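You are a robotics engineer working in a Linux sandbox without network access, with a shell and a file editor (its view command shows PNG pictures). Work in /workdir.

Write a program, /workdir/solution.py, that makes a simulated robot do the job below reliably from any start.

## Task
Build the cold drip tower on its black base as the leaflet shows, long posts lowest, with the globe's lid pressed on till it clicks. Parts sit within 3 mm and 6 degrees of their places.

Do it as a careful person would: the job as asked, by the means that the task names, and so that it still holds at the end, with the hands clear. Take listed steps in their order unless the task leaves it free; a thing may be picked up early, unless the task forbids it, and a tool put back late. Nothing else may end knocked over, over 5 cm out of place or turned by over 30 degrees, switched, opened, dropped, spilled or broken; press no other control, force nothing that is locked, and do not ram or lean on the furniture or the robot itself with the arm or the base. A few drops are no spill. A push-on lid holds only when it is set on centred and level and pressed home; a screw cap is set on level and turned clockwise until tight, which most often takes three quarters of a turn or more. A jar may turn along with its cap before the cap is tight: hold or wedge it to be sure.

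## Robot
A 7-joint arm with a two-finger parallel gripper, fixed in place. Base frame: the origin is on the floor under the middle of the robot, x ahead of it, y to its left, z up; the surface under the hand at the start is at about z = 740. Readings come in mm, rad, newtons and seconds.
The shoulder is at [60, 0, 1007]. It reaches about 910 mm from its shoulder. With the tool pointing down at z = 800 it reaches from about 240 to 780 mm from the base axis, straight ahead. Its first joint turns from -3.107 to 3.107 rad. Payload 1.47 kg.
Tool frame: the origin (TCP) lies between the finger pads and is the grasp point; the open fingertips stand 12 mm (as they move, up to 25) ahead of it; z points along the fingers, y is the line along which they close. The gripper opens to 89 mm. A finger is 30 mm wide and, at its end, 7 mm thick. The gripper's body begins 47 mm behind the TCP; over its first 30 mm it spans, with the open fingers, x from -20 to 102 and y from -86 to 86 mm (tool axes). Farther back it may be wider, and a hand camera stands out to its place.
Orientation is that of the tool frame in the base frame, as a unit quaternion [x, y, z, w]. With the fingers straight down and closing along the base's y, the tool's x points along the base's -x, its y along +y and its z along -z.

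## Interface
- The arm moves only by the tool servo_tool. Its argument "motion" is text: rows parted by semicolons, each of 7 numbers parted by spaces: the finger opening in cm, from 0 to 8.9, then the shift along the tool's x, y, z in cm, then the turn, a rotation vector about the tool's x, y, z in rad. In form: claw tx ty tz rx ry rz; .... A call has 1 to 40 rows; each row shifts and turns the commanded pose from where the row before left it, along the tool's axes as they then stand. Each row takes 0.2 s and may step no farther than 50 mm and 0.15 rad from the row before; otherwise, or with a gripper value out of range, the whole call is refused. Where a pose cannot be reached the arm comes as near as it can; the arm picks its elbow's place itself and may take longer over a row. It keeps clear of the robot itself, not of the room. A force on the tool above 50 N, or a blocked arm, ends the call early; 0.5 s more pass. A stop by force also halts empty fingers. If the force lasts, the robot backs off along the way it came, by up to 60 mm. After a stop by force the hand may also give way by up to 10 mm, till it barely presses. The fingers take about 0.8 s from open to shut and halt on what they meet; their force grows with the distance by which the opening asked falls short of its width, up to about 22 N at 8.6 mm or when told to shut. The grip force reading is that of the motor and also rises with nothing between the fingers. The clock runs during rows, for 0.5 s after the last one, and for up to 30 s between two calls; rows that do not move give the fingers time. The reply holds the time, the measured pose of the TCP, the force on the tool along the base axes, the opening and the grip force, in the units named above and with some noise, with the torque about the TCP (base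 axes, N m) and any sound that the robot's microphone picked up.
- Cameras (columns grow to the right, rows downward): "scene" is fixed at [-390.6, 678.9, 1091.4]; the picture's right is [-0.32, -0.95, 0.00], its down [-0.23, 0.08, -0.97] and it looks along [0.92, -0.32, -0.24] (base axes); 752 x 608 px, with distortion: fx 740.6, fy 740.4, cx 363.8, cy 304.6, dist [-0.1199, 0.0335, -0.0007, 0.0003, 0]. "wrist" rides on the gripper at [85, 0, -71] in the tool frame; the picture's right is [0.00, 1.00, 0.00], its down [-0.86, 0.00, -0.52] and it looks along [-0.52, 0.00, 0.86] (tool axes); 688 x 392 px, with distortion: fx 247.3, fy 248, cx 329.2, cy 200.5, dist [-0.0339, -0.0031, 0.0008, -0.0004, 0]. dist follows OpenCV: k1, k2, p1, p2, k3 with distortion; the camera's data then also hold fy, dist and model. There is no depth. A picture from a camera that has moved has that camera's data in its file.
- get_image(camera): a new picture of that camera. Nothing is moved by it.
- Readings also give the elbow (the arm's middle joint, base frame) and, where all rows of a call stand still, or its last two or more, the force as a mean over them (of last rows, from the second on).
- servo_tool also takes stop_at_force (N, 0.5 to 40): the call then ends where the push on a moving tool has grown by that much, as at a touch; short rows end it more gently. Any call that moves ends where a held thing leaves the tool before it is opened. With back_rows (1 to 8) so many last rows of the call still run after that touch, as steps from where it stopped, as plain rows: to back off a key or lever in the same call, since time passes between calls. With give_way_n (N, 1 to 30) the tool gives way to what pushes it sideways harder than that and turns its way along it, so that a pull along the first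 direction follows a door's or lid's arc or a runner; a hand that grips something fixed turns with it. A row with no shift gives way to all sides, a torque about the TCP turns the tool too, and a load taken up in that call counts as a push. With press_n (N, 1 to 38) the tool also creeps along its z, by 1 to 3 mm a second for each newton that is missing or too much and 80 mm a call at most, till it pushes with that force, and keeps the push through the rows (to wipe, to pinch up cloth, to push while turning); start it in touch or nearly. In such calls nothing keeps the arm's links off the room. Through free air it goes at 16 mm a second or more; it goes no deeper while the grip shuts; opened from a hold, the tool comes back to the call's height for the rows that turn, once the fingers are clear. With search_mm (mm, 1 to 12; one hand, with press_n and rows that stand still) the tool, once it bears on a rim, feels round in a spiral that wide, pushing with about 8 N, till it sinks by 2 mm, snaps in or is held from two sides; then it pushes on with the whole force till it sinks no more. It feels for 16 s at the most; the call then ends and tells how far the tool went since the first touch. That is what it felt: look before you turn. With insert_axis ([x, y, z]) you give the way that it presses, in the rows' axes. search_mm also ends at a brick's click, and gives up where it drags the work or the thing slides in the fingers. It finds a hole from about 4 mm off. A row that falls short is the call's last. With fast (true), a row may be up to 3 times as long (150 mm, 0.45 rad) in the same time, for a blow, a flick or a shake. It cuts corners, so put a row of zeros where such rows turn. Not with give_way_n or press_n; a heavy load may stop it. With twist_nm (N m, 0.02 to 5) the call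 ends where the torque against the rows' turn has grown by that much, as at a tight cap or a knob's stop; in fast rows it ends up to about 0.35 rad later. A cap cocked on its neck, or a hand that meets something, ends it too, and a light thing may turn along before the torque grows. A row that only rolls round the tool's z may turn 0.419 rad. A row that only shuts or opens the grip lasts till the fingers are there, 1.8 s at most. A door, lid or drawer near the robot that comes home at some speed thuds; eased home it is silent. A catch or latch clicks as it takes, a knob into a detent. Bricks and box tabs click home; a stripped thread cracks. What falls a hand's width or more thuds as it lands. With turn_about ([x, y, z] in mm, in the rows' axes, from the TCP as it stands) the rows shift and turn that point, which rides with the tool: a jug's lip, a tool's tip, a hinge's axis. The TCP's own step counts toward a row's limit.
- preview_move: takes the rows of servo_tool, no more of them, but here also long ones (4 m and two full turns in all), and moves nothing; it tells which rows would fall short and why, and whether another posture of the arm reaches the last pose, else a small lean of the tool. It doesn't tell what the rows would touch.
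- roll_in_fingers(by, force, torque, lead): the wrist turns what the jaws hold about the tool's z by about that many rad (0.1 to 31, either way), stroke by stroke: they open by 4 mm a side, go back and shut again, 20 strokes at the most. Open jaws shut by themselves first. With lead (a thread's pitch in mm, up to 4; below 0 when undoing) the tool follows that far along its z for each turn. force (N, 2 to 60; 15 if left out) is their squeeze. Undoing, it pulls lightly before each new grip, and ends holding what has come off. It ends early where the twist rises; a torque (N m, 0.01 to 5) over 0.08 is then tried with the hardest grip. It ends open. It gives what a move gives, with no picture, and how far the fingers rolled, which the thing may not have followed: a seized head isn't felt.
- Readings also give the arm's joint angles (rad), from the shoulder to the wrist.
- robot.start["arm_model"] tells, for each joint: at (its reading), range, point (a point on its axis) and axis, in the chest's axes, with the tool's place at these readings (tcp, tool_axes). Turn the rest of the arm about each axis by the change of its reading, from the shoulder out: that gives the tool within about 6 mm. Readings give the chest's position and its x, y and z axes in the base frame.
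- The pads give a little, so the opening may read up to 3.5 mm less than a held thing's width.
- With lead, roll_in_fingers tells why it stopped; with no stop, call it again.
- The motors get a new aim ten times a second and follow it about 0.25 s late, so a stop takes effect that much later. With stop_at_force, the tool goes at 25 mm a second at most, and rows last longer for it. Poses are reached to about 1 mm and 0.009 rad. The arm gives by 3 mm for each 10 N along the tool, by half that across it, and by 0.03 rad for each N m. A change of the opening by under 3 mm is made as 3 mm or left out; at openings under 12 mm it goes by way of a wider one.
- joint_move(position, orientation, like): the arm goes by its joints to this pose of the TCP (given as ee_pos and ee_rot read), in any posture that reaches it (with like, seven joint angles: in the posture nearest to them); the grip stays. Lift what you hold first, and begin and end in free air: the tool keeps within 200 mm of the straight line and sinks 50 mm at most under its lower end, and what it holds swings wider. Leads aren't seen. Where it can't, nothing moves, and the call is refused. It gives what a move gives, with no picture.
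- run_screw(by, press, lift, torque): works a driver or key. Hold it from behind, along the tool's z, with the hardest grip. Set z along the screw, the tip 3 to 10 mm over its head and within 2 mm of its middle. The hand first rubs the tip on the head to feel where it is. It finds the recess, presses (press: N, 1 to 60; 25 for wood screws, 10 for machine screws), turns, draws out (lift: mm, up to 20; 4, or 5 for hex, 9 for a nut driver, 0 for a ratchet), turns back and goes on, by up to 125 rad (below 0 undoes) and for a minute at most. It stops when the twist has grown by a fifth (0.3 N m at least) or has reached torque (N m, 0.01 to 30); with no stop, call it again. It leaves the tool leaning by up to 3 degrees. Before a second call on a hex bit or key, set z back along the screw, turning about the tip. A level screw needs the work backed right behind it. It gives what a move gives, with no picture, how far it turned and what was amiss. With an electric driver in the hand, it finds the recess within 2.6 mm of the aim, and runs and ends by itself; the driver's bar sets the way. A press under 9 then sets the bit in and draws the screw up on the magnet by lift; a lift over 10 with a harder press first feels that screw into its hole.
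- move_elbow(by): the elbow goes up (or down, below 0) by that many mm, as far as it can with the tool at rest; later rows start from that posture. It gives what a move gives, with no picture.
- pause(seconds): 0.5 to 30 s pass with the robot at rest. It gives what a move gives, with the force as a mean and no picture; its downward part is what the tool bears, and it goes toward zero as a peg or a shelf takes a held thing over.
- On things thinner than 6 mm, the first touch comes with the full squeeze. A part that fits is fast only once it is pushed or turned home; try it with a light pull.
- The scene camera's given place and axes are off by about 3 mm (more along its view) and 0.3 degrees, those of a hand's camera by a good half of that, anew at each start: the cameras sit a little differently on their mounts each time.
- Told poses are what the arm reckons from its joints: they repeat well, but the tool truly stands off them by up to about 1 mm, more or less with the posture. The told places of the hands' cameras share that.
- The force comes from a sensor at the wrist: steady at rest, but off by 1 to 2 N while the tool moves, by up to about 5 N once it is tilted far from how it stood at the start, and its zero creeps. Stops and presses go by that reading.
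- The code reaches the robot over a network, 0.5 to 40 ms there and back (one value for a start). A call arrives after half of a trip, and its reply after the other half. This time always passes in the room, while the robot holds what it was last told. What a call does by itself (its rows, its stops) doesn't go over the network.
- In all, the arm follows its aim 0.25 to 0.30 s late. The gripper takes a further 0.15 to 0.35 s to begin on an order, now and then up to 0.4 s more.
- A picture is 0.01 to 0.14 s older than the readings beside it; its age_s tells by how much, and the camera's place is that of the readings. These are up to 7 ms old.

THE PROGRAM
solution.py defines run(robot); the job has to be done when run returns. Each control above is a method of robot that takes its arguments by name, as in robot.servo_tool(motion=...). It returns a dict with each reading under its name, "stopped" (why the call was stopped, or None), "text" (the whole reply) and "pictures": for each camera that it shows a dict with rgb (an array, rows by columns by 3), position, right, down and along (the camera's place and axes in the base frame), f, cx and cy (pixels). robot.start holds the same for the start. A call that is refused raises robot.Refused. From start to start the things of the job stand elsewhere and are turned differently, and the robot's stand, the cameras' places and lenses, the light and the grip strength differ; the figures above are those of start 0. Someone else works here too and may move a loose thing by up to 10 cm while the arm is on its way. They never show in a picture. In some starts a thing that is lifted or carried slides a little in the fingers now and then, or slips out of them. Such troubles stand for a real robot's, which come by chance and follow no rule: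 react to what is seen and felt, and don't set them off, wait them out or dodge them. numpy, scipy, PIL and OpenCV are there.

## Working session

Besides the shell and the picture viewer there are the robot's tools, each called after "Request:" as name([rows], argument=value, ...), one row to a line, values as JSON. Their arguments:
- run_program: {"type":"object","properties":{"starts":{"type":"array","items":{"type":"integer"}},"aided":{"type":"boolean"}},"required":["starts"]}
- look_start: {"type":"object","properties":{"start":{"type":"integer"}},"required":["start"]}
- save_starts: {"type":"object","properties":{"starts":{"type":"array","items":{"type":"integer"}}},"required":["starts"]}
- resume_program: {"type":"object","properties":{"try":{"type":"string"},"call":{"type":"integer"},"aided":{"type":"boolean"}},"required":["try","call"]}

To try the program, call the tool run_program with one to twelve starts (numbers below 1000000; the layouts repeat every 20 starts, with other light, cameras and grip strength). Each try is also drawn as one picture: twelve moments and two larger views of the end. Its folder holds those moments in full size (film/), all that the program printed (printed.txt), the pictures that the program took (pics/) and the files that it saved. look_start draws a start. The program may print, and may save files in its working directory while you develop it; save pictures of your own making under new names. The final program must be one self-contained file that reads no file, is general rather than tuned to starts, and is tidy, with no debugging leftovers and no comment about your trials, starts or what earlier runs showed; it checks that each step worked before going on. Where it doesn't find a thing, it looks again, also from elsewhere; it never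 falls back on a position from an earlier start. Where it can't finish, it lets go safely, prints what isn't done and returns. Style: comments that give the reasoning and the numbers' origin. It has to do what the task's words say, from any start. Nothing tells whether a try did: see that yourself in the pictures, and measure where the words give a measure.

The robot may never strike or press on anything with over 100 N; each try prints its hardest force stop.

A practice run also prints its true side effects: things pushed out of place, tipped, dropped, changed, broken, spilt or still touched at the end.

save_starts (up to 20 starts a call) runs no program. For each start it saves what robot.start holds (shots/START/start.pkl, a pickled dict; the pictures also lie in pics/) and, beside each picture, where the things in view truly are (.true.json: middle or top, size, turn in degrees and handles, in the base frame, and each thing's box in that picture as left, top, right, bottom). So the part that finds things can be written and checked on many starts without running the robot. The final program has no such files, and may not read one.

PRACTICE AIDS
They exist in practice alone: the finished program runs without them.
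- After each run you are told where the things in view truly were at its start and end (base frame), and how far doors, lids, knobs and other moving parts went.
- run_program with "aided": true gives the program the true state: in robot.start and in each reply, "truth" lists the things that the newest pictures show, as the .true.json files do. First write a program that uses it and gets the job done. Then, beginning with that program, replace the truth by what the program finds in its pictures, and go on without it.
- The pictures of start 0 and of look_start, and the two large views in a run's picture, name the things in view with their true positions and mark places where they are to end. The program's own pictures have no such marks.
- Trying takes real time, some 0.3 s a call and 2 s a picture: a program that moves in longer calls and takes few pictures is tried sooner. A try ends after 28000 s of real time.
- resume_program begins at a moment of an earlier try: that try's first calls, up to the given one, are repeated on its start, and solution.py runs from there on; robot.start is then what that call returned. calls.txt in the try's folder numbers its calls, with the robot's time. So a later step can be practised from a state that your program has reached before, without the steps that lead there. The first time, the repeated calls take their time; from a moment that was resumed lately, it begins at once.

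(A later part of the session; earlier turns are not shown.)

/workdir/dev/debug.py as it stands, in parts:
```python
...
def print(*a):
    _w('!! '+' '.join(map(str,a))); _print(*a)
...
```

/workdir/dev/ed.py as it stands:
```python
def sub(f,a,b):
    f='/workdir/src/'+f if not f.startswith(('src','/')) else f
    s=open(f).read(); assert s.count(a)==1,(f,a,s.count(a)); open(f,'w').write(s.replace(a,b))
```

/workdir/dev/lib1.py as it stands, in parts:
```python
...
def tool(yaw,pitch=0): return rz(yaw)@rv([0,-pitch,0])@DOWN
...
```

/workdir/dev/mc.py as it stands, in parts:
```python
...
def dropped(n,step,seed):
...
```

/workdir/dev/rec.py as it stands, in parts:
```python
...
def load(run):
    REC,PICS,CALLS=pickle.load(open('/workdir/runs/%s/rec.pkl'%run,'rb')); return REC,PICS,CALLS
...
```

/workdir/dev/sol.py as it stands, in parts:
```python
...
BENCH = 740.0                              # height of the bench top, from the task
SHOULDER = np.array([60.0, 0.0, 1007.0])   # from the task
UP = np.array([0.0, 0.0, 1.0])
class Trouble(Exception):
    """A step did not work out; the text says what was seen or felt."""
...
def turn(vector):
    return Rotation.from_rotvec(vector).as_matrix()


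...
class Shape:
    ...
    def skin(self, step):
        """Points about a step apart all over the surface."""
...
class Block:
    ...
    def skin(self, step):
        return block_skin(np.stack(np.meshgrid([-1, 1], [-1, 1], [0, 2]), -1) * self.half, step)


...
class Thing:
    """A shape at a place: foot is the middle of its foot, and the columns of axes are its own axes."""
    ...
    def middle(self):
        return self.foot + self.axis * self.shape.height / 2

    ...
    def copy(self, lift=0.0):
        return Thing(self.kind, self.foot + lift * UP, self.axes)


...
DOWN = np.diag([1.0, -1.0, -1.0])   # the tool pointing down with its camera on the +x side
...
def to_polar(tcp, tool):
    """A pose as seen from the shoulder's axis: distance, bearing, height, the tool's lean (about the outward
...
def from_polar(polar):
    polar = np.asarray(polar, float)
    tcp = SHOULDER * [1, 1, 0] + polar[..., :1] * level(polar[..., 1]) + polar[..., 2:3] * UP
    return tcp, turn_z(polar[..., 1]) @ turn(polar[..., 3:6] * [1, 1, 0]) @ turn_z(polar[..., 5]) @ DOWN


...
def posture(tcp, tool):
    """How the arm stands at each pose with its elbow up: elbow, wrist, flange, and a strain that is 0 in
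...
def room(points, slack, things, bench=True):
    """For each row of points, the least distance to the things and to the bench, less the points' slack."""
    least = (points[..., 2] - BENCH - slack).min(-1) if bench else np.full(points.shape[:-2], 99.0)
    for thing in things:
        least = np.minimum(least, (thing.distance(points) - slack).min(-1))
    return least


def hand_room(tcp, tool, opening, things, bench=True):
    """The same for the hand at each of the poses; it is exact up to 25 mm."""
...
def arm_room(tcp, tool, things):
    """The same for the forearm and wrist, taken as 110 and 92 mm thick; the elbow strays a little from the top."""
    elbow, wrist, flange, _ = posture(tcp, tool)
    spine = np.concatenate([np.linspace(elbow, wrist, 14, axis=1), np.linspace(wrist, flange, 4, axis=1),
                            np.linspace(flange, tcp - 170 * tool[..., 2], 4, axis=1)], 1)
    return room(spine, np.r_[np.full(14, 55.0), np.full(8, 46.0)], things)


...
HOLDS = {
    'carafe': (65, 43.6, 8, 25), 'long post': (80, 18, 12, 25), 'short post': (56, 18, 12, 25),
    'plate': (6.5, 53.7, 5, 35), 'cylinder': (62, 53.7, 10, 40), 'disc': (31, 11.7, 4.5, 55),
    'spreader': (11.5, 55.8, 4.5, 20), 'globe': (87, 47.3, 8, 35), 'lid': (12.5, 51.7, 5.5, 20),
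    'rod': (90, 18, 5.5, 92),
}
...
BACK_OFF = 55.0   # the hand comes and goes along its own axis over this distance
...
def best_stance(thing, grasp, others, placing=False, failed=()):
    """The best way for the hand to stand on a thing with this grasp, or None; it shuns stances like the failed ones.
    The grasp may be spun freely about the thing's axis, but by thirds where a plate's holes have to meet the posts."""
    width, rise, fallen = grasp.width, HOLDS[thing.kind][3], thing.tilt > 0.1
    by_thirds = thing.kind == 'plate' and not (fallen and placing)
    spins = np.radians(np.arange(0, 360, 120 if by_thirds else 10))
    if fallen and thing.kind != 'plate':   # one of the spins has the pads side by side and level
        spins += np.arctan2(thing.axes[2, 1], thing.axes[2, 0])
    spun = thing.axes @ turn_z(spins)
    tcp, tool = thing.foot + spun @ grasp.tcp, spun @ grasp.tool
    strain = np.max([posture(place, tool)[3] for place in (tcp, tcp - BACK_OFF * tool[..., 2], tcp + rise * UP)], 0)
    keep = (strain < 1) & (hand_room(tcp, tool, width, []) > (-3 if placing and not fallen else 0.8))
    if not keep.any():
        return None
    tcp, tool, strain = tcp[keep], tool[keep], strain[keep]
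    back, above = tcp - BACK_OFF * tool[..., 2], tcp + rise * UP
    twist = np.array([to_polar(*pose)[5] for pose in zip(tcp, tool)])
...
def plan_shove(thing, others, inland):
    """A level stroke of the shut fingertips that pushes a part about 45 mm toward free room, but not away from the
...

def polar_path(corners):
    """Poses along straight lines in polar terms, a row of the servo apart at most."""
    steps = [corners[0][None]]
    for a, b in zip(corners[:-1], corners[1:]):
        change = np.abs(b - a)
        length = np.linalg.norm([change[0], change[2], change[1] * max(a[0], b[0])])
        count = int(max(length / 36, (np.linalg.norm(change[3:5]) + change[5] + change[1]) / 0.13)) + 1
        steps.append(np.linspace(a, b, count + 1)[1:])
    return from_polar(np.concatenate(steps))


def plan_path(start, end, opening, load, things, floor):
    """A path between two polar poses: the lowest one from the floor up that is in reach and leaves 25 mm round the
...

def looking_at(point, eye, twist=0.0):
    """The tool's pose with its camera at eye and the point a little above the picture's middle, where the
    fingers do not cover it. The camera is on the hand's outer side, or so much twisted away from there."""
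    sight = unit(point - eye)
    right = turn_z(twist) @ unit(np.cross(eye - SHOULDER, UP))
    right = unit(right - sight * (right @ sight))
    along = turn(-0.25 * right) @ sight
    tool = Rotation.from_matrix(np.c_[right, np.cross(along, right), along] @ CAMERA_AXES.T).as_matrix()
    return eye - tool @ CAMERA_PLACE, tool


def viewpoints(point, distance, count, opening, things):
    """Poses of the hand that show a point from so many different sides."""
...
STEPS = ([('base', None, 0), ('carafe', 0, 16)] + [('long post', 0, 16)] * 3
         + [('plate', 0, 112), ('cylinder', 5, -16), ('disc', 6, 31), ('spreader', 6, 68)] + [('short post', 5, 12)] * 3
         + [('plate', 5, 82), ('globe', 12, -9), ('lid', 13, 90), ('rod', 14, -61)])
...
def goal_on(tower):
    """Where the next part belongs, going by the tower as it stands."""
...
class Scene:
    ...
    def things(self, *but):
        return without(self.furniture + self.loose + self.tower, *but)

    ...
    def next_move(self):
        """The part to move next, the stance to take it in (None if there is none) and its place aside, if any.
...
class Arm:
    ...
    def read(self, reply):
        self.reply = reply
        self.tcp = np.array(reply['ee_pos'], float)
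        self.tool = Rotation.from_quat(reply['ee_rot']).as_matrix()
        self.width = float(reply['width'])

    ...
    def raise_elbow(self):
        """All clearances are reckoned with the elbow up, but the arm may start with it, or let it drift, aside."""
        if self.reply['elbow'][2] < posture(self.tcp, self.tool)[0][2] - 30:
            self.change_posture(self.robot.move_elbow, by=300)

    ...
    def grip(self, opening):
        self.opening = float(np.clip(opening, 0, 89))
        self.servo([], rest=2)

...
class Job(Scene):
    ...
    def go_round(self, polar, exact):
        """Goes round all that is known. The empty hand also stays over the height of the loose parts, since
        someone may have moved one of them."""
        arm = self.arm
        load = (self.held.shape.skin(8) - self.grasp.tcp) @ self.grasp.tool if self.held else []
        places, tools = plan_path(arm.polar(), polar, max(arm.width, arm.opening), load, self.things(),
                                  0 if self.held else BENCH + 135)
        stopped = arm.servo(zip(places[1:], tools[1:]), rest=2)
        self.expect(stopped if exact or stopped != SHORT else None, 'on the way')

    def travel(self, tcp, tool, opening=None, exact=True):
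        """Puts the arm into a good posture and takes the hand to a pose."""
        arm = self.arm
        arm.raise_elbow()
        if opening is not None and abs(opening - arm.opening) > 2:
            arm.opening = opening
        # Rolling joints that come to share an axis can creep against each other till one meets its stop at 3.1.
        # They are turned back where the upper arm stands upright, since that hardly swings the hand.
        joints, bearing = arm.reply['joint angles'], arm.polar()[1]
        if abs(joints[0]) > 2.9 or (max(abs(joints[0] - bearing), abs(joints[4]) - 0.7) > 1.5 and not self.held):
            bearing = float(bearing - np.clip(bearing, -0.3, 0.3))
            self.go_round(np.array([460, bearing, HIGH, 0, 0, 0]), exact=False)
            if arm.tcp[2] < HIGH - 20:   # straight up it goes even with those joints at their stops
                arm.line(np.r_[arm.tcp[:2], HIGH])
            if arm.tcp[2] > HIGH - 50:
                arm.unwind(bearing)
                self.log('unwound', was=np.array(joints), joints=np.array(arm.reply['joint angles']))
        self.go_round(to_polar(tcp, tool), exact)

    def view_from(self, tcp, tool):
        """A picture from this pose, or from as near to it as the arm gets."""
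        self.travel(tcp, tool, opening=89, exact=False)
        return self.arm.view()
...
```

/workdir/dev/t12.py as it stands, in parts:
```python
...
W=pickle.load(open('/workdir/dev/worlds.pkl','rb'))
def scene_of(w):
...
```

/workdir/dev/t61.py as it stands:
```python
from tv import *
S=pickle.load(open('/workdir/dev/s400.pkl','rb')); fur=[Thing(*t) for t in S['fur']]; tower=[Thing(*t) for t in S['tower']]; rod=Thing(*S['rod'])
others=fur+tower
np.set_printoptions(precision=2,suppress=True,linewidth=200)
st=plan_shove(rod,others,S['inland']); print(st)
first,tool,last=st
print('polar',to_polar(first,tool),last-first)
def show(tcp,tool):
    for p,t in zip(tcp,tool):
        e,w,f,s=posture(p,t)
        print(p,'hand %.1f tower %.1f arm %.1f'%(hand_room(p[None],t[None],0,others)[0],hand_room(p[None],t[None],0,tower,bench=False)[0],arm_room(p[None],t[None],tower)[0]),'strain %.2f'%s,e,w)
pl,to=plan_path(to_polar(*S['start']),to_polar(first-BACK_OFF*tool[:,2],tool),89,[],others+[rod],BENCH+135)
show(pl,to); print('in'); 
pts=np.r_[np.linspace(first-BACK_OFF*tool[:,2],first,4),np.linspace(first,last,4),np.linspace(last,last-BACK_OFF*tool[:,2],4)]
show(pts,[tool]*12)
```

```bash
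cd /workdir/dev && cat t12.py | head -40; cat > t63.py <<'E'
# collects the paths that builds and recoveries ask for
from mc import *
dump=lambda ts:[(t.kind,t.foot.copy(),t.axes.copy()) for t in ts]
Q=[]
class Sim:
    def __init__(s,sc,tag,pose): s.sc=sc; s.tag=tag; s.pose=pose; s.opening=89
    def go(s,what,tcp,tool,opening,load=()):
        Q.append(dict(tag=s.tag+' '+what,start=to_polar(*s.pose),end=to_polar(tcp,tool),was=s.opening,opening=opening,load=load,things=dump(s.sc.things()))); s.pose=(tcp,tool); s.opening=opening
    def look(s,p,d=260,n=4):
        for pose in viewpoints(p,d,n,89,s.sc.things()): s.go('look',*pose,89)
    def move(s,thing,stance,place):
        sc=s.sc; s.go('pick '+thing.kind,stance.tcp-BACK_OFF*stance.tool[:,2],stance.tool,stance.opening)
        g=stance.grasp._replace(tcp=(stance.tcp-thing.foot)@thing.axes,tool=thing.axes.T@stance.tool)
        sc.loose.remove(thing); s.pose=(stance.tcp+HOLDS[thing.kind][3]*UP,stance.tool); s.opening=g.width
        goal=place or goal_on(sc.tower); st=best_stance(goal,g,sc.things(),placing=True)
        if st is None: return
        s.go('put '+thing.kind,st.tcp+(HOLDS[thing.kind][3]+8)*UP,st.tool,g.width,(thing.shape.skin(8)-g.tcp)@g.tool)
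        s.pose=(st.tcp-BACK_OFF*st.tool[:,2],st.tool); s.opening=st.opening
        if place:
            sc.set_aside.append(thing.kind); sc.foreseen=False
            sc.loose.append(Thing(place.kind,np.r_[place.middle[:2],BENCH]) if 0.1<place.tilt<0.87 else place); s.look(place.middle)
        else: sc.tower.append(goal)
part=int(sys.argv[1])
for n in [n for n in sorted(W) if n!=12 and n%2==part]:
    sc=scene_of(W[n]); s=Sim(sc,'%d plain'%n,from_polar([500,to_polar(sc.tower[0].foot,DOWN)[1],940,0,0,-1.9]))
    while len(sc.tower)<len(STEPS): s.move(*sc.next_move())
    for step in range(15):
        sc,y,tilt,lift=dropped(n,step,n*1000+step*10+7)
        if sc is None: continue
        s=Sim(sc,'%d drop%d'%(n,step),from_polar([*to_polar(y.middle,DOWN)[:2],1080,0,0,0])); s.look(y.middle); s.look(sc.tower[-1].middle,230,3); n0=len(sc.tower)
        for _ in range(5):
            thing,stance,place=sc.next_move()
            if stance is None:
                p=plan_shove(thing,sc.things(thing),sc.inland)
                if not p: break
                s.go('shove',p[0]-BACK_OFF*p[1][:,2],p[1],0); s.pose=(p[2]-BACK_OFF*p[1][:,2],p[1]); thing.foot+=.9*(p[2]-p[0]); s.look(thing.middle); continue
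            s.move(thing,stance,place)
            if len(sc.tower)>n0: break
    print(n,len(Q),flush=True); pickle.dump(Q,open('/tmp/paths%d.pkl'%part,'wb'))
E
(export OMP_NUM_THREADS=1 OPENBLAS_NUM_THREADS=1; python3 t63.py 0 > /tmp/p0.log 2>&1 & python3 t63.py 1 > /tmp/p1.log 2>&1; wait); cat /tmp/p0.log /tmp/p1.log
```

```text
from tv import *
import time
W=pickle.load(open('/workdir/dev/worlds.pkl','rb'))
def scene_of(w):
    sc=Scene(); parts=[Thing(*p) for p in w['parts']]
    sc.furniture=[Thing(*p) for p in w['furn']]
    sc.tower=[p for p in parts if p.kind=='base']; sc.loose=[p for p in parts if p.kind!='base']
    for p in sc.loose:
        if p.kind=='rod' or p.kind.endswith('post'): sc.furniture.append(Thing(p.kind.split()[-1]+' stand',np.r_[p.foot[:2],BENCH]))
    free=ndimage.distance_transform_edt(w['bench']&(round_mean(w['wood'],8)>0.6))*CELL
    sc.bare=np.dstack([w['grid'],free])[::4,::4].reshape(-1,4)
    sc.inland=w['grid'][CELL*ndimage.distance_transform_edt(w['bench'])>40]
    return sc
if __name__=='__main__':
  for n in [int(a) for a in sys.argv[1:]] or sorted(W):
    sc=scene_of(W[n]); out=[]; t0=time.time()
    try:
        while len(sc.tower)<len(STEPS):
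            thing,stance,place=sc.next_move()
            sc.loose.remove(thing)
            if place: sc.loose.append(place); sc.set_aside.append(thing.kind); sc.foreseen=False; out.append('ASIDE(%s %.1f -> %s)'%(thing.kind,stance.cost,np.round(to_polar(place.foot,DOWN)[:2]*[1,57]-[0,57*to_polar(sc.tower[0].foot,DOWN)[1]])))
            else: sc.tower.append(goal_on(sc.tower)); out.append('%s %.1f'%(thing.kind[:3],stance.cost) if stance.cost>1.5 else '.')
    except Trouble as e: out.append('TROUBLE %s'%e)
    print(n,'%.0fs'%(time.time()-t0),' '.join(out),flush=True)
Traceback (most recent call last):
  File "/workdir/dev/t63.py", line 34, in <module>
    p=plan_shove(thing,sc.things(thing),sc.inland)
  File "/workdir/dev/sol.py", line 1177, in plan_shove
    skin = thing.place(thing.shape.skin(5))
           ^^^^^^^^^^^
AttributeError: 'NoneType' object has no attribute 'place'
1 213
Traceback (most recent call last):
  File "/workdir/dev/t63.py", line 34, in <module>
    p=plan_shove(thing,sc.things(thing),sc.inland)
  File "/workdir/dev/sol.py", line 1177, in plan_shove
    skin = thing.place(thing.shape.skin(5))
           ^^^^^^^^^^^
AttributeError: 'NoneType' object has no attribute 'place'
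```

```bash
cd /workdir/dev && sed -i "s/        if st is None: return/        if st is None: print('no stance',s.tag,thing.kind,place and place.tilt); return/; s/            if stance is None:/            if thing is None: print('none',s.tag,STEPS[len(sc.tower)]); break\n            if stance is None:/" t63.py && (export OMP_NUM_THREADS=1 OPENBLAS_NUM_THREADS=1; timeout 560 python3 t63.py 0 > /tmp/p0.log 2>&1 & timeout 560 python3 t63.py 1 > /tmp/p1.log 2>&1; wait); cat /tmp/p0.log /tmp/p1.log
```

```text
no stance 0 drop3 long post 1.5707963267948966
none 0 drop3 ('long post', 0, 16)
0 188
no stance 2 drop3 long post 1.5707963267948966
none 2 drop3 ('long post', 0, 16)
2 382
no stance 4 drop3 long post 1.5707963267948966
none 4 drop3 ('long post', 0, 16)
no stance 4 drop14 rod 1.5009831567151235
none 4 drop14 ('rod', 14, -61)
4 574
6 757
no stance 8 drop10 short post 1.5707963267948966
none 8 drop10 ('short post', 5, 12)
8 945
no stance 10 drop10 short post 1.5707963267948963
none 10 drop10 ('short post', 5, 12)
10 1138
1 213
no stance 3 drop10 short post 1.5707963267948968
none 3 drop10 ('short post', 5, 12)
3 389
no stance 5 drop3 long post 1.5707963267948966
none 5 drop3 ('long post', 0, 16)
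no stance 5 drop10 short post 1.5707963267948966
none 5 drop10 ('short post', 5, 12)
5 564
no stance 7 drop14 rod 1.5009831567151235
none 7 drop14 ('rod', 14, -61)
7 770
no stance 9 drop10 short post 1.5707963267948966
none 9 drop10 ('short post', 5, 12)
9 973
```

```bash
cd /workdir && python3 - <<'E'
import sys; sys.path.insert(0,'dev')
from ed import sub
sub('src/40_plan.py',"""    if fallen and thing.kind != 'plate':   # one of the spins has the pads side by side and level
        spins += np.arctan2(thing.axes[2, 1], thing.axes[2, 0])
""","""    if thing.kind != 'plate':   # one of the spins has the pads side by side and level
        spins += fallen * np.arctan2(*thing.axes[2, 1::-1]) - np.arctan2(*grasp.tool[1::-1, 1])
""")
E
cat src/[0-9]*.py > dev/sol.py; cd dev; cat > t64.py <<'E'
from tv import *
import time,collections
part=int(sys.argv[1]); Q=pickle.load(open('/tmp/paths%d.pkl'%part,'rb')); out=[]
def fine(tcp,tool,k=3):
    P,T=[tcp[0]],[tool[0]]
    for a,b,A,B in zip(tcp[:-1],tcp[1:],tool[:-1],tool[1:]):
        r=Rotation.from_matrix(A.T@B).as_rotvec()
        for s in np.arange(1,k+1)/k: P.append(a+s*(b-a)); T.append(A@turn(s*r))
    return np.array(P),np.array(T)
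for i,q in enumerate(Q):
    things=[Thing(*t) for t in q['things']]; op=max(q['was'],q['opening']); load=q['load']; t0=time.time()
    try: tcp,tool=plan_path(q['start'],q['end'],op,load,things,0 if len(load) else BENCH+135)
    except Trouble as e: print(i,q['tag'],'REFUSED',flush=True); continue
    dt=time.time()-t0; n=len(tcp); tcp,tool=fine(tcp,tool)
    h,a=hand_room(tcp,tool,op,things),arm_room(tcp,tool,things); c=np.minimum(h,a)
    if len(load): c=np.minimum(c,room(tcp[:,None]+load@tool.transpose(0,2,1),0,things))
    wanted=np.minimum(25,np.min([np.maximum(c[k],0)-1+0.2*np.linalg.norm(tcp-tcp[k],axis=1) for k in (0,-1)],0))
    flaw=np.max(wanted-c); out.append((q['tag'],flaw,c.min(),dt,n))
    if flaw>8 or c.min()<min(c[0],c[-1],6)-1 or posture(tcp,tool)[3][1:-1].max()>=1: print(i,q['tag'],'flaw %.0f min %.0f (hand %.0f arm %.0f) ends %.0f %.0f strain %.2f open %.0f>%.0f %.1fs'%(flaw,c.min(),h.min(),a.min(),c[0],c[-1],posture(tcp,tool)[3][1:-1].max(),q['was'],q['opening'],dt),flush=True)
f=np.array([o[1] for o in out]); print(len(out),'flaw>',[(k,int((f>k).sum())) for k in (0,2,4,8,16,25)],'time %.0f max %.1f'%(sum(o[3] for o in out),max(o[3] for o in out)),'rows',sum(o[4] for o in out))
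E
(export OMP_NUM_THREADS=1 OPENBLAS_NUM_THREADS=1; python3 t64.py 0 > /tmp/p0.log 2>&1 & python3 t64.py 1 > /tmp/p1.log 2>&1; wait); cat /tmp/p0.log /tmp/p1.log
```

```text
30 0 drop0 look flaw 0 min 24 (hand 127 arm 24) ends 31 57 strain 1.00 open 89>89 0.3s
110 0 drop7 look flaw 0 min 24 (hand 170 arm 24) ends 25 44 strain 1.00 open 89>89 0.2s
161 0 drop12 look flaw 0 min 24 (hand 129 arm 24) ends 42 57 strain 1.00 open 89>89 0.2s
218 2 drop0 look flaw 0 min 24 (hand 53 arm 24) ends 25 31 strain 1.00 open 89>89 0.2s
265 2 drop4 look flaw 0 min 24 (hand 35 arm 24) ends 24 27 strain 1.00 open 89>89 0.2s
316 2 drop9 look flaw -0 min 25 (hand 102 arm 25) ends 25 57 strain 1.00 open 89>89 0.2s
325 2 drop10 look flaw 0 min 24 (hand 139 arm 24) ends 24 34 strain 1.00 open 89>89 0.2s
332 2 drop10 pick short post flaw 0 min 24 (hand 27 arm 24) ends 29 24 strain 1.00 open 89>38 0.1s
333 2 drop10 put short post flaw 0 min 24 (hand 27 arm 24) ends 24 33 strain 1.00 open 18>18 0.3s
357 2 drop12 put globe flaw 18 min 6 (hand 6 arm 38) ends 7 29 strain 0.00 open 47>47 0.2s
366 2 drop13 put lid flaw 13 min 12 (hand 12 arm 31) ends 12 22 strain 0.00 open 52>52 0.1s
418 4 drop0 look flaw 0 min 24 (hand 114 arm 24) ends 24 57 strain 1.00 open 89>89 0.2s
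464 4 drop4 look flaw 0 min 24 (hand 114 arm 24) ends 24 31 strain 1.00 open 89>89 0.2s
555 4 drop12 pick globe flaw 24 min 1 (hand 1 arm 24) ends 26 18 strain 0.55 open 89>67 0.2s
556 4 drop12 put globe flaw 18 min 5 (hand 5 arm 24) ends 8 29 strain 0.60 open 47>47 0.2s
600 6 plain pick lid flaw 8 min 14 (hand 14 arm 24) ends 24 15 strain 0.19 open 59>72 0.0s
601 6 plain put lid flaw 11 min 14 (hand 14 arm 24) ends 17 22 strain 0.30 open 52>52 0.1s
679 6 drop7 look flaw 0 min 24 (hand 99 arm 24) ends 24 57 strain 1.00 open 89>89 0.2s
696 6 drop8 put short post flaw 14 min 11 (hand 25 arm 24) ends 14 19 strain 0.31 open 18>18 0.2s
706 6 drop10 look flaw 0 min 24 (hand 101 arm 24) ends 24 50 strain 1.00 open 89>89 0.2s
746 6 drop13 pick lid flaw 11 min 14 (hand 14 arm 25) ends 32 28 strain 0.61 open 89>72 0.2s
747 6 drop13 put lid flaw 28 min -3 (hand -1 arm 24) ends 9 22 strain 0.58 open 52>52 0.2s
805 8 drop2 look flaw 0 min 24 (hand 103 arm 24) ends 25 30 strain 1.00 open 89>89 0.2s
915 8 drop13 look flaw 0 min 24 (hand 52 arm 24) ends 24 35 strain 1.00 open 89>89 0.2s
931 8 drop14 pick rod flaw 18 min -9 (hand -9 arm 25) ends 26 -9 strain 0.00 open 89>14 0.1s
933 8 drop14 look flaw 20 min 6 (hand 6 arm 28) ends 17 34 strain 0.00 open 18>89 0.2s
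937 8 drop14 pick rod flaw 16 min -4 (hand -4 arm 30) ends 57 2 strain 0.00 open 89>32 0.1s
975 10 drop0 look flaw 0 min 24 (hand 26 arm 24) ends 27 25 strain 1.00 open 89>89 0.3s
1014 10 drop3 look flaw 0 min 24 (hand 165 arm 24) ends 24 49 strain 1.00 open 89>89 0.3s
1040 10 drop5 put cylinder flaw 14 min 5 (hand 5 arm 41) ends 13 28 strain 0.00 open 54>54 0.2s
1084 10 drop10 look flaw -11 min 36 (hand 109 arm 36) ends 49 57 strain 1.00 open 89>89 0.0s
1118 10 drop12 pick globe flaw 11 min 14 (hand 14 arm 24) ends 28 38 strain 0.53 open 89>67 0.2s
1119 10 drop12 put globe flaw 31 min -8 (hand -7 arm 42) ends -5 29 strain 0.16 open 47>47 0.2s
1138 flaw> [(0, 648), (2, 44), (4, 26), (8, 15), (16, 7), (25, 2)] time 82 max 0.5 rows 20954
93 1 drop5 look flaw 0 min 24 (hand 37 arm 24) ends 24 25 strain 1.00 open 89>89 0.2s
123 1 drop7 look flaw 0 min 24 (hand 139 arm 24) ends 24 57 strain 1.00 open 89>89 0.2s
131 1 drop7 put spreader flaw 12 min 13 (hand 21 arm 24) ends 13 22 strain 0.60 open 56>56 0.1s
181 1 drop12 pick globe flaw 11 min 14 (hand 14 arm 24) ends 57 24 strain 0.56 open 89>88 0.2s
182 1 drop12 put globe flaw 16 min -6 (hand 7 arm 24) ends 3 26 strain 0.00 open 74>74 0.5s
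197 1 drop13 put lid flaw 9 min 12 (hand 12 arm 24) ends 12 22 strain 0.00 open 52>52 0.1s
205 1 drop14 pick rod flaw 10 min 15 (hand 15 arm 33) ends 57 21 strain 0.00 open 89>14 0.1s
243 3 drop0 look flaw 0 min 24 (hand 120 arm 24) ends 24 55 strain 1.00 open 89>89 0.3s
291 3 drop4 look flaw 0 min 24 (hand 166 arm 24) ends 25 27 strain 1.00 open 89>89 0.2s
308 3 drop5 put cylinder flaw 14 min 11 (hand 13 arm 25) ends 20 27 strain 0.07 open 54>54 0.3s
317 3 drop6 put disc flaw 12 min 13 (hand 14 arm 24) ends 14 20 strain 0.00 open 12>12 0.1s
370 3 drop12 put globe flaw 25 min 0 (hand 8 arm 28) ends 8 29 strain 0.00 open 47>47 0.2s
387 3 drop14 pick rod flaw 15 min 10 (hand 10 arm 24) ends 26 17 strain 0.66 open 89>38 0.1s
388 3 drop14 put rod flaw 12 min 7 (hand 7 arm 34) ends 12 21 strain 0.59 open 18>18 0.1s
449 5 drop2 look flaw 0 min 24 (hand 41 arm 24) ends 24 41 strain 1.00 open 89>89 0.2s
466 5 drop4 look flaw 0 min 24 (hand 60 arm 24) ends 25 35 strain 1.00 open 89>89 0.2s
492 5 drop6 put disc flaw 9 min 11 (hand 11 arm 24) ends 11 20 strain 0.00 open 12>12 0.1s
554 5 drop13 put lid flaw 12 min 11 (hand 17 arm 25) ends 11 22 strain 0.13 open 52>52 0.2s
624 7 drop2 look flaw 0 min 24 (hand 111 arm 24) ends 25 31 strain 1.00 open 89>89 0.2s
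633 7 drop3 look flaw 0 min 24 (hand 193 arm 24) ends 24 25 strain 1.00 open 89>89 0.3s
666 7 drop4 look flaw 0 min 24 (hand 52 arm 24) ends 24 42 strain 1.00 open 89>89 0.3s
670 7 drop4 look flaw -5 min 30 (hand 35 arm 30) ends 34 30 strain 1.00 open 89>89 0.0s
682 7 drop5 pick cylinder flaw 10 min 15 (hand 15 arm 24) ends 34 26 strain 0.69 open 89>62 0.2s
683 7 drop5 put cylinder flaw 9 min -2 (hand -2 arm 24) ends 3 28 strain 0.30 open 54>54 0.3s
711 7 drop9 look flaw 0 min 24 (hand 169 arm 24) ends 24 57 strain 1.00 open 89>89 0.2s
720 7 drop10 look flaw 0 min 25 (hand 33 arm 25) ends 25 33 strain 1.00 open 89>89 0.3s
729 7 drop10 look flaw 9 min 13 (hand 13 arm 25) ends 13 28 strain 0.15 open 30>89 0.2s
735 7 drop11 look flaw -1 min 25 (hand 98 arm 25) ends 25 49 strain 1.00 open 89>89 0.2s
744 7 drop12 look flaw 0 min 24 (hand 122 arm 24) ends 24 50 strain 1.00 open 89>89 0.2s
872 9 drop6 look flaw 0 min 24 (hand 105 arm 24) ends 25 57 strain 1.00 open 89>89 0.2s
895 9 drop6 put disc flaw 0 min 24 (hand 26 arm 24) ends 25 26 strain 1.00 open 12>12 0.2s
929 9 drop10 look flaw 0 min 24 (hand 101 arm 24) ends 24 49 strain 1.00 open 89>89 0.2s
973 flaw> [(0, 570), (2, 50), (4, 22), (8, 15), (16, 1), (25, 0)] time 77 max 0.5 rows 17872
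```

```bash
cd /workdir && python3 - <<'E'
import sys; sys.path.insert(0,'dev')
from ed import sub
s=open('src/40_plan.py').read()
a=s.index('def polar_path(corners):'); b=s.index('def looking_at(')
new='''def polar_path(corners, split=1):
    """Poses along straight lines in polar terms, a row of the servo apart at most, or split into finer steps."""
    steps = [corners[0][None]]
    for a, b in zip(corners[:-1], corners[1:]):
        change = np.abs(b - a)
        length = np.linalg.norm([change[0], change[2], change[1] * max(a[0], b[0])])
        count = int(split * max(length / 36, (np.linalg.norm(change[3:5]) + change[5] + change[1]) / 0.13)) + 1
        steps.append(np.linspace(a, b, count + 1)[1:])
    return from_polar(np.concatenate(steps))


def arches(start, end, floor):
    """The corners of plain paths that go up, across and down, the lowest from the floor up first."""

    def raised(polar, height, ease):
        """A pose over this one; where that is out of reach it is drawn in, and its lean is eased."""
        polar = polar.copy()
        polar[2] = max(polar[2], height)
        polar[3:5] *= ease
        while polar[0] > 300 and np.linalg.norm(posture(*from_polar(polar))[1] - SHOULDER) > 625:
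            polar[0] -= 10
        return polar

    for height in [max(min(start[2], end[2]), floor), *np.arange(max(start[2], end[2], floor), 1240, 35)]:
        for ease in (1.0, 0.4) if np.abs([start[3:5], end[3:5]]).max() > 0.2 else (1.0,):
            yield np.array([start, raised(start, height, 1), raised(start, height, ease),
                            raised(end, height, ease), raised(end, height, 1), end])


def bend(corners, flaws):
    """Moves the inner corners of a path by trial and error, but never lower, till its legs have hardly any flaws."""
    corners = np.insert(corners, [1, -1], [0.6 * corners[0] + 0.4 * corners[1], 0.6 * corners[-1] + 0.4 * corners[-2]], 0)
    plain, dice = corners, np.random.default_rng(0)
    spread = np.array([30, 0.06, 30, 0.15, 0.15, 0.25])   # each of these moves the hand by about 30 mm

    def cost(trial):
        return flaws(trial).sum() + 0.1 * np.linalg.norm((trial - plain) / spread, axis=1).sum()

    for _ in range(BEND_TRIALS):
        if flaws(corners).max() < 3:
            break
        near = dice.choice(len(corners) - 1, p=flaws(corners) / flaws(corners).sum()) + dice.integers(2)
        first, last = np.clip([near - dice.geometric(0.6) + 1, near + dice.geometric(0.6) - 1], 1, len(corners) - 2)
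        trial = corners.copy()
        trial[first:last + 1] += spread * dice.normal(size=6) * dice.integers(2, size=6) * dice.choice([0.3, 1, 2])
        trial[:, 2] = np.maximum(trial[:, 2], np.r_[plain[0, 2], plain[0, 2], plain[2:-2, 2], plain[-1, 2], plain[-1, 2]])
        corners = min(corners, trial, key=cost)
    return corners


BEND_TRIALS = 500


def plan_path(start, end, opening, load, things, floor):
    """A path between two polar poses that is in reach and leaves 24 mm round the hand, the arm and the load (points in
    tool axes), or near its ends about as much as there is at those ends. Where no plain arch does that, the best one
    is bent round what is in its way, and taken slowly so that the arm does not cut its corners."""

    def clearance(tcp, tool):
        clear = np.minimum(hand_room(tcp, tool, opening, things), arm_room(tcp, tool, things))
        return np.minimum(clear, room(tcp[:, None] + load @ tool.transpose(0, 2, 1), 0, things)) if len(load) else clear

    @functools.lru_cache(maxsize=None)
    def flaw(*leg):
        tcp, tool = polar_path(np.array(leg), 3)
        away = np.linalg.norm(tcp[:, None] - ends[0], axis=-1)
        wanted = np.minimum(24, np.min(at_ends + (0.2 * away - 1), 1))
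        clear = clearance(tcp, tool)
        strained = np.sum((posture(tcp, tool)[3] >= 1) & (away.min(1) > 1))
        return np.max(wanted - clear, initial=0) + 2 * np.max(at_ends.min().clip(max=4) - 1 - clear, initial=0) + 10 * (strained > 0) + strained

    def flaws(corners):
        return np.array([flaw(tuple(a), tuple(b)) for a, b in zip(corners[:-1], corners[1:])])

    ends = from_polar([start, end])
    at_ends = clearance(*ends)
    tried = []
    for corners in arches(start, end, floor):
        if flaws(corners).max() < 1:
            return polar_path(corners)
        tried.append(corners)
    best = min(tried, key=lambda corners: flaws(corners).sum() + corners[2:4, 2].mean() / 100)
    if flaws(best).max() < 5:
        return polar_path(best)
    tcp, tool = polar_path(bend(best, flaws), 3)
    if clearance(tcp, tool).min() < min(*at_ends, 2) - 2:
        raise Trouble('there is no clear way for the hand')
    return tcp, tool


'''
open('src/40_plan.py','w').write(s[:a]+new+s[b:])
E
cat src/[0-9]*.py > dev/sol.py; cd dev; sed -i "s/op=max(q\['was'\],q\['opening'\])/op=min(q['was'],q['opening'])/; s/wanted=np.minimum(25/wanted=np.minimum(24/; s/if flaw>8 or/if dt>2 or flaw>8 or/" t64.py
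(export OMP_NUM_THREADS=1 OPENBLAS_NUM_THREADS=1; timeout 570 python3 t64.py 0 > /tmp/p0.log 2>&1 & timeout 570 python3 t64.py 1 > /tmp/p1.log 2>&1; wait); cat /tmp/p0.log /tmp/p1.log
```

```text
30 0 drop0 look flaw -0 min 24 (hand 127 arm 24) ends 31 57 strain 1.00 open 89>89 5.0s
110 0 drop7 look flaw -0 min 24 (hand 170 arm 24) ends 25 44 strain 1.00 open 89>89 4.3s
161 0 drop12 look flaw -0 min 24 (hand 129 arm 24) ends 42 57 strain 1.00 open 89>89 4.2s
218 2 drop0 look flaw -0 min 24 (hand 52 arm 24) ends 25 31 strain 1.00 open 89>89 4.2s
265 2 drop4 look flaw -0 min 24 (hand 35 arm 24) ends 24 27 strain 1.00 open 89>89 4.4s
316 2 drop9 look flaw -0 min 24 (hand 102 arm 24) ends 25 57 strain 1.00 open 89>89 4.3s
325 2 drop10 look flaw -0 min 24 (hand 139 arm 24) ends 24 34 strain 1.00 open 89>89 4.2s
418 4 drop0 look flaw -0 min 24 (hand 114 arm 24) ends 24 57 strain 1.00 open 89>89 4.2s
464 4 drop4 look flaw -0 min 24 (hand 114 arm 24) ends 24 31 strain 1.00 open 89>89 0.0s
679 6 drop7 look flaw -0 min 24 (hand 99 arm 24) ends 24 57 strain 1.00 open 89>89 4.3s
706 6 drop10 look flaw -0 min 24 (hand 101 arm 24) ends 24 50 strain 1.00 open 89>89 4.1s
805 8 drop2 look flaw -0 min 24 (hand 103 arm 24) ends 25 30 strain 1.00 open 89>89 4.0s
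915 8 drop13 look flaw -0 min 24 (hand 47 arm 24) ends 24 35 strain 1.00 open 89>89 4.1s
975 10 drop0 look flaw -0 min 24 (hand 26 arm 24) ends 27 25 strain 1.00 open 89>89 4.4s
1014 10 drop3 look flaw -0 min 24 (hand 165 arm 24) ends 24 49 strain 1.00 open 89>89 5.3s
1138 flaw> [(0, 45), (2, 24), (4, 3), (8, 0), (16, 0), (25, 0)] time 109 max 5.3 rows 22549
93 1 drop5 look flaw -0 min 24 (hand 37 arm 24) ends 24 25 strain 1.00 open 89>89 4.4s
123 1 drop7 look flaw -0 min 24 (hand 139 arm 24) ends 24 57 strain 1.00 open 89>89 0.4s
243 3 drop0 look flaw -0 min 24 (hand 120 arm 24) ends 24 55 strain 1.00 open 89>89 5.1s
291 3 drop4 look flaw -0 min 24 (hand 166 arm 24) ends 25 27 strain 1.00 open 89>89 4.2s
449 5 drop2 look flaw -0 min 24 (hand 41 arm 24) ends 24 41 strain 1.00 open 89>89 4.1s
466 5 drop4 look flaw -0 min 24 (hand 99 arm 24) ends 25 35 strain 1.00 open 89>89 4.2s
624 7 drop2 look flaw -0 min 24 (hand 111 arm 24) ends 25 31 strain 1.00 open 89>89 4.4s
633 7 drop3 look flaw -0 min 24 (hand 193 arm 24) ends 24 25 strain 1.00 open 89>89 4.7s
666 7 drop4 look flaw -0 min 24 (hand 52 arm 24) ends 24 42 strain 1.00 open 89>89 4.0s
683 7 drop5 put cylinder flaw 3 min 2 (hand 2 arm 24) ends 3 28 strain 0.89 open 54>54 0.7s
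711 7 drop9 look flaw -0 min 24 (hand 169 arm 24) ends 24 57 strain 1.00 open 89>89 3.9s
720 7 drop10 look flaw -1 min 25 (hand 33 arm 25) ends 25 33 strain 1.00 open 89>89 4.1s
735 7 drop11 look flaw -1 min 25 (hand 98 arm 25) ends 25 49 strain 1.00 open 89>89 4.0s
744 7 drop12 look flaw -0 min 24 (hand 122 arm 24) ends 24 50 strain 1.00 open 89>89 3.9s
872 9 drop6 look flaw -0 min 24 (hand 105 arm 24) ends 25 57 strain 1.00 open 89>89 4.0s
929 9 drop10 look flaw -0 min 24 (hand 101 arm 24) ends 24 49 strain 1.00 open 89>89 5.0s
973 flaw> [(0, 51), (2, 25), (4, 4), (8, 0), (16, 0), (25, 0)] time 104 max 5.1 rows 19390
```

```bash
cd /workdir && python3 - <<'E'
import sys; sys.path.insert(0,'dev')
from ed import sub
s=open('src/40_plan.py').read()
a=s.index('def bend(corners, flaws):'); b=s.index('def looking_at(')
new='''def bend(arch, flaws):
    """Moves an arch's corners by trial and error till its legs have hardly any flaws. Its top is never lowered."""
    corners = plain = np.insert(arch, [1, -1], 0.6 * arch[[0, -1]] + 0.4 * arch[[1, -2]], axis=0)
    lowest = plain[[0, 0, 2, 3, 4, 5, 7, 7], 2]
    spread = np.array([30, 0.06, 30, 0.15, 0.15, 0.25])   # each of these moves the hand by about 30 mm
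    dice = np.random.default_rng(0)

    def cost(trial):
        return flaws(trial).sum() + 0.1 * np.linalg.norm((trial - plain) / spread, axis=1).sum()

    for _ in range(500):
        if flaws(corners).max() < 3:
            break
        # A run of inner corners next to a flawed leg is moved as one.
        near = dice.choice(7, p=flaws(corners) / flaws(corners).sum()) + dice.integers(2)
        first, last = np.clip(near + (dice.geometric(0.6, 2) - 1) * [-1, 1], 1, 6)
        trial = corners.copy()
        trial[first:last + 1] += spread * dice.normal(size=6) * dice.integers(2, size=6) * dice.choice([0.3, 1, 2])
        trial[:, 2] = np.maximum(trial[:, 2], lowest)
        corners = min(corners, trial, key=cost)
    return corners


def plan_path(start, end, opening, load, things, floor):
    """A path between two polar poses that is in reach and leaves 24 mm round the hand, the arm and the load (points in
    tool axes), or near its ends about as much as there is at those ends. Where no plain arch does that, the best one
    is bent round what is in its way, and taken slowly so that the arm does not cut its corners."""

    def clearance(tcp, tool):
        clear = np.minimum(hand_room(tcp, tool, opening, things), arm_room(tcp, tool, things))
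        if len(load):
            clear = np.minimum(clear, room(tcp[:, None] + load @ tool.transpose(0, 2, 1), 0, things))
        return clear

    @functools.lru_cache(maxsize=None)
    def flaw(*leg):
        """By how many mm a leg comes too near, weighed up to 4 times where room is short, and how far it strains."""
        tcp, tool = polar_path(np.array(leg), 3)
        wanted = np.min(at_ends - 1 + 0.2 * np.linalg.norm(tcp[:, None] - ends[0], axis=-1), 1).clip(max=24)
        strained = in_reach * np.sum(posture(tcp, tool)[3] >= 1)
        lack = (wanted - clearance(tcp, tool)) * 32 / (8 + wanted.clip(min=0))
        return np.max(lack, initial=0) + (10 + strained if strained else 0)

    def flaws(corners):
        return np.array([flaw(tuple(a), tuple(b)) for a, b in zip(corners[:-1], corners[1:])])

    ends = from_polar([start, end])
    at_ends, in_reach, tried = clearance(*ends), posture(*ends)[3].max() < 1, []
    for arch in arches(start, end, floor):
        if flaws(arch).max() < 1:
            return polar_path(arch)
        tried.append(arch)
    best = min(tried, key=lambda arch: flaws(arch).sum() + arch[2, 2] / 100)
    if flaws(best).max() < 5:
        return polar_path(best)
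    path = polar_path(bend(best, flaws), 3)
    if clearance(*path).min() < min(*at_ends, 2) - 2:
        raise Trouble('there is no clear way for the hand')
    return path


'''
open('src/40_plan.py','w').write(s[:a]+new+s[b:])
sub('src/60_job.py',"""        places, tools = plan_path(arm.polar(), polar, max(arm.width, arm.opening), load, self.things(),
                                  0 if self.held else BENCH + 135)
""","""        places, tools = plan_path(arm.polar(), polar, arm.width, load, self.things(), 0 if self.held else BENCH + 135)
""")
sub('src/60_job.py',"""        \"\"\"Puts the arm into a good posture and takes the hand to a pose.\"\"\"
        arm = self.arm
        arm.raise_elbow()
        if opening is not None and abs(opening - arm.opening) > 2:
            arm.opening = opening
""","""        \"\"\"Puts the arm into a good posture and takes the hand to a pose, with the fingers as narrow as may be.\"\"\"
        arm = self.arm
        arm.raise_elbow()
        if opening is not None and opening < arm.opening - 2:
            arm.grip(opening)
""")
sub('src/60_job.py',"""        self.go_round(to_polar(tcp, tool), exact)

""","""        self.go_round(to_polar(tcp, tool), exact)
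        if opening is not None and opening > arm.opening + 2:
            arm.grip(opening)

""")
E
cat src/[0-9]*.py > dev/sol.py; cd dev; sed -i 's/BACK_OFF\*tool\[:,2\],tool),89,/BACK_OFF*tool[:,2],tool),0,/' t61.py; python3 t61.py | cut -c1-80 | head -60; sed -i "s/posture(tcp,tool)\[3\]\[1:-1\].max()>=1:/(posture(tcp,tool)[3][1:-1].max()>=1 and posture(tcp,tool)[3][[0,-1]].max()<1):/" t64.py
(export OMP_NUM_THREADS=1 OPENBLAS_NUM_THREADS=1; timeout 570 python3 t64.py 0 > /tmp/p0.log 2>&1 & timeout 570 python3 t64.py 1 > /tmp/p1.log 2>&1; wait); cat /tmp/p0.log /tmp/p1.log
```

```text
(array([603.73, 389.06, 776.72]), array([[ 0.54,  0.74, -0.4 ],
       [ 0.77, -0.24,  0.59],
       [ 0.34, -0.63, -0.7 ]]), array([628.73, 345.76, 776.72]))
polar [668.59   0.62 776.72   0.8   -0.02   0.47] [ 25.  -43.3   0. ]
[ 501.97  237.32 1134.47] hand 370.2 tower 99.0 arm 57.4 strain 0.00 [ 127.86   
[ 501.97  237.32 1134.47] hand 370.2 tower 99.0 arm 57.4 strain 0.00 [ 127.86   
[ 501.97  237.32 1134.47] hand 370.2 tower 99.0 arm 57.4 strain 0.00 [ 127.86   
[ 501.97  237.32 1134.47] hand 370.2 tower 99.0 arm 57.4 strain 0.00 [ 127.86   
[ 503.74  239.64 1135.18] hand 371.2 tower 99.0 arm 57.4 strain 0.00 [ 131.6    
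[ 505.5   241.97 1135.89] hand 372.2 tower 99.0 arm 57.4 strain 0.00 [ 135.34   
[ 507.25  244.31 1136.59] hand 373.3 tower 99.0 arm 57.4 strain 0.00 [ 139.07   
[ 509.    246.66 1137.3 ] hand 374.3 tower 99.0 arm 57.4 strain 0.00 [ 142.81   
[ 510.73  249.01 1138.01] hand 375.4 tower 99.0 arm 57.4 strain 0.00 [ 146.55   
[ 512.46  251.38 1138.72] hand 376.4 tower 99.0 arm 57.4 strain 0.00 [ 150.28   
[ 514.18  253.76 1139.42] hand 377.3 tower 99.0 arm 57.4 strain 0.00 [ 154.02   
[ 515.89  256.14 1140.13] hand 377.8 tower 99.0 arm 57.4 strain 0.00 [ 157.75   
[ 517.59  258.54 1140.84] hand 378.3 tower 99.0 arm 57.4 strain 0.00 [ 161.49   
[ 519.28  260.94 1141.54] hand 378.8 tower 99.0 arm 57.4 strain 0.00 [ 165.23   
[ 520.96  263.36 1142.25] hand 379.3 tower 99.0 arm 57.4 strain 0.00 [ 168.97   
[ 522.64  265.78 1142.96] hand 379.9 tower 99.0 arm 57.4 strain 0.00 [ 172.71   
[ 524.3   268.22 1143.67] hand 380.4 tower 99.0 arm 57.4 strain 0.00 [ 176.45   
[ 525.96  270.66 1144.37] hand 380.9 tower 99.0 arm 57.4 strain 0.00 [ 180.19   
[ 527.61  273.11 1145.08] hand 381.4 tower 99.0 arm 57.4 strain 0.00 [ 183.94   
[ 529.24  275.57 1145.79] hand 381.9 tower 99.0 arm 57.4 strain 0.00 [ 187.69   
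[ 530.87  278.05 1146.5 ] hand 382.5 tower 99.0 arm 57.4 strain 0.00 [ 191.44   
[ 532.49  280.53 1147.2 ] hand 383.0 tower 99.0 arm 57.4 strain 0.00 [ 195.2    
[ 534.1   283.02 1147.91] hand 383.5 tower 99.0 arm 57.4 strain 0.00 [ 198.96   
[ 535.71  285.52 1148.62] hand 384.1 tower 99.0 arm 57.4 strain 0.00 [ 202.73   
[ 537.3   288.03 1149.32] hand 384.6 tower 99.0 arm 57.4 strain 0.00 [ 206.51   
[ 538.88  290.54 1150.03] hand 385.2 tower 99.0 arm 57.4 strain 0.00 [ 210.3   2
[ 540.45  293.07 1150.74] hand 385.7 tower 99.0 arm 57.4 strain 0.01 [ 214.09   
[ 542.02  295.61 1151.45] hand 386.3 tower 99.0 arm 57.4 strain 0.06 [ 217.9    
[ 543.57  298.15 1152.15] hand 386.8 tower 99.0 arm 57.4 strain 0.11 [ 221.71   
[ 545.12  300.71 1152.86] hand 387.4 tower 99.0 arm 57.4 strain 0.16 [ 225.54   
[ 546.65  303.27 1153.57] hand 388.0 tower 99.0 arm 57.4 strain 0.21 [ 229.39   
[ 548.18  305.84 1154.27] hand 388.6 tower 99.0 arm 57.4 strain 0.26 [ 233.26   
[ 549.7   308.43 1154.98] hand 389.2 tower 99.0 arm 57.4 strain 0.31 [ 237.15   
[ 549.7   308.43 1154.98] hand 389.2 tower 99.0 arm 57.4 strain 0.31 [ 237.15   
[ 554.39  311.38 1144.41] hand 378.8 tower 99.0 arm 57.4 strain 0.32 [ 243.97   
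[ 559.09  314.34 1133.85] hand 366.7 tower 99.0 arm 57.4 strain 0.33 [ 251.04   
[ 563.78  317.3  1123.28] hand 354.5 tower 99.0 arm 57.4 strain 0.35 [ 258.32   
[ 568.48  320.25 1112.71] hand 342.4 tower 99.0 arm 57.4 strain 0.38 [ 265.76   
[ 573.17  323.21 1102.14] hand 330.0 tower 99.0 arm 57.4 strain 0.42 [ 273.35   
[ 577.87  326.17 1091.58] hand 55.9 tower 55.9 arm 57.4 strain 0.46 [ 281.04   4
[ 582.56  329.12 1081.01] hand 52.5 tower 52.5 arm 57.4 strain 0.50 [ 288.79   4
[ 587.26  332.08 1070.44] hand 50.4 tower 50.4 arm 57.4 strain 0.55 [ 296.56   4
[ 591.95  335.04 1059.87] hand 50.3 tower 50.3 arm 57.4 strain 0.61 [ 304.32   4
[ 596.65  337.99 1049.31] hand 52.6 tower 52.6 arm 57.4 strain 0.67 [ 311.99   4
[ 601.34  340.95 1038.74] hand 57.3 tower 57.3 arm 55.0 strain 0.74 [ 319.58   4
[ 602.63  341.76 1026.96] hand 57.8 tower 57.8 arm 50.0 strain 0.73 [ 320.12   5
[ 603.92  342.58 1015.19] hand 52.8 tower 52.8 arm 45.8 strain 0.73 [ 320.7    5
[ 605.21  343.39 1003.42] hand 43.1 tower 43.1 arm 42.1 strain 0.72 [ 321.24   5
[606.5  344.2  991.64] hand 35.1 tower 35.1 arm 38.8 strain 0.71 [ 321.78   55.7
[607.79 345.01 979.87] hand 28.7 tower 28.7 arm 36.4 strain 0.70 [ 322.32   57.5
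[609.08 345.83 968.1 ] hand 23.3 tower 23.3 arm 34.7 strain 0.70 [ 322.86   59.4
[610.37 346.64 956.32] hand 22.5 tower 22.5 arm 33.8 strain 0.69 [ 323.41   61.3
[611.66 347.45 944.55] hand 24.3 tower 24.3 arm 33.8 strain 0.68 [ 323.96   63.2
[612.95 348.26 932.78] hand 26.1 tower 26.1 arm 33.7 strain 0.67 [ 324.53   65.3
[614.24 349.08 921.  ] hand 29.3 tower 29.3 arm 33.9 strain 0.67 [ 325.1    67.3
[615.53 349.89 909.23] hand 26.1 tower 26.1 arm 33.7 strain 0.66 [ 325.69   69.5
1138 flaw> [(0, 44), (2, 23), (4, 4), (8, 0), (16, 0), (25, 0)] time 56 max 1.2 rows 22062
973 flaw> [(0, 49), (2, 21), (4, 3), (8, 0), (16, 0), (25, 0)] time 60 max 1.7 rows 18930
```

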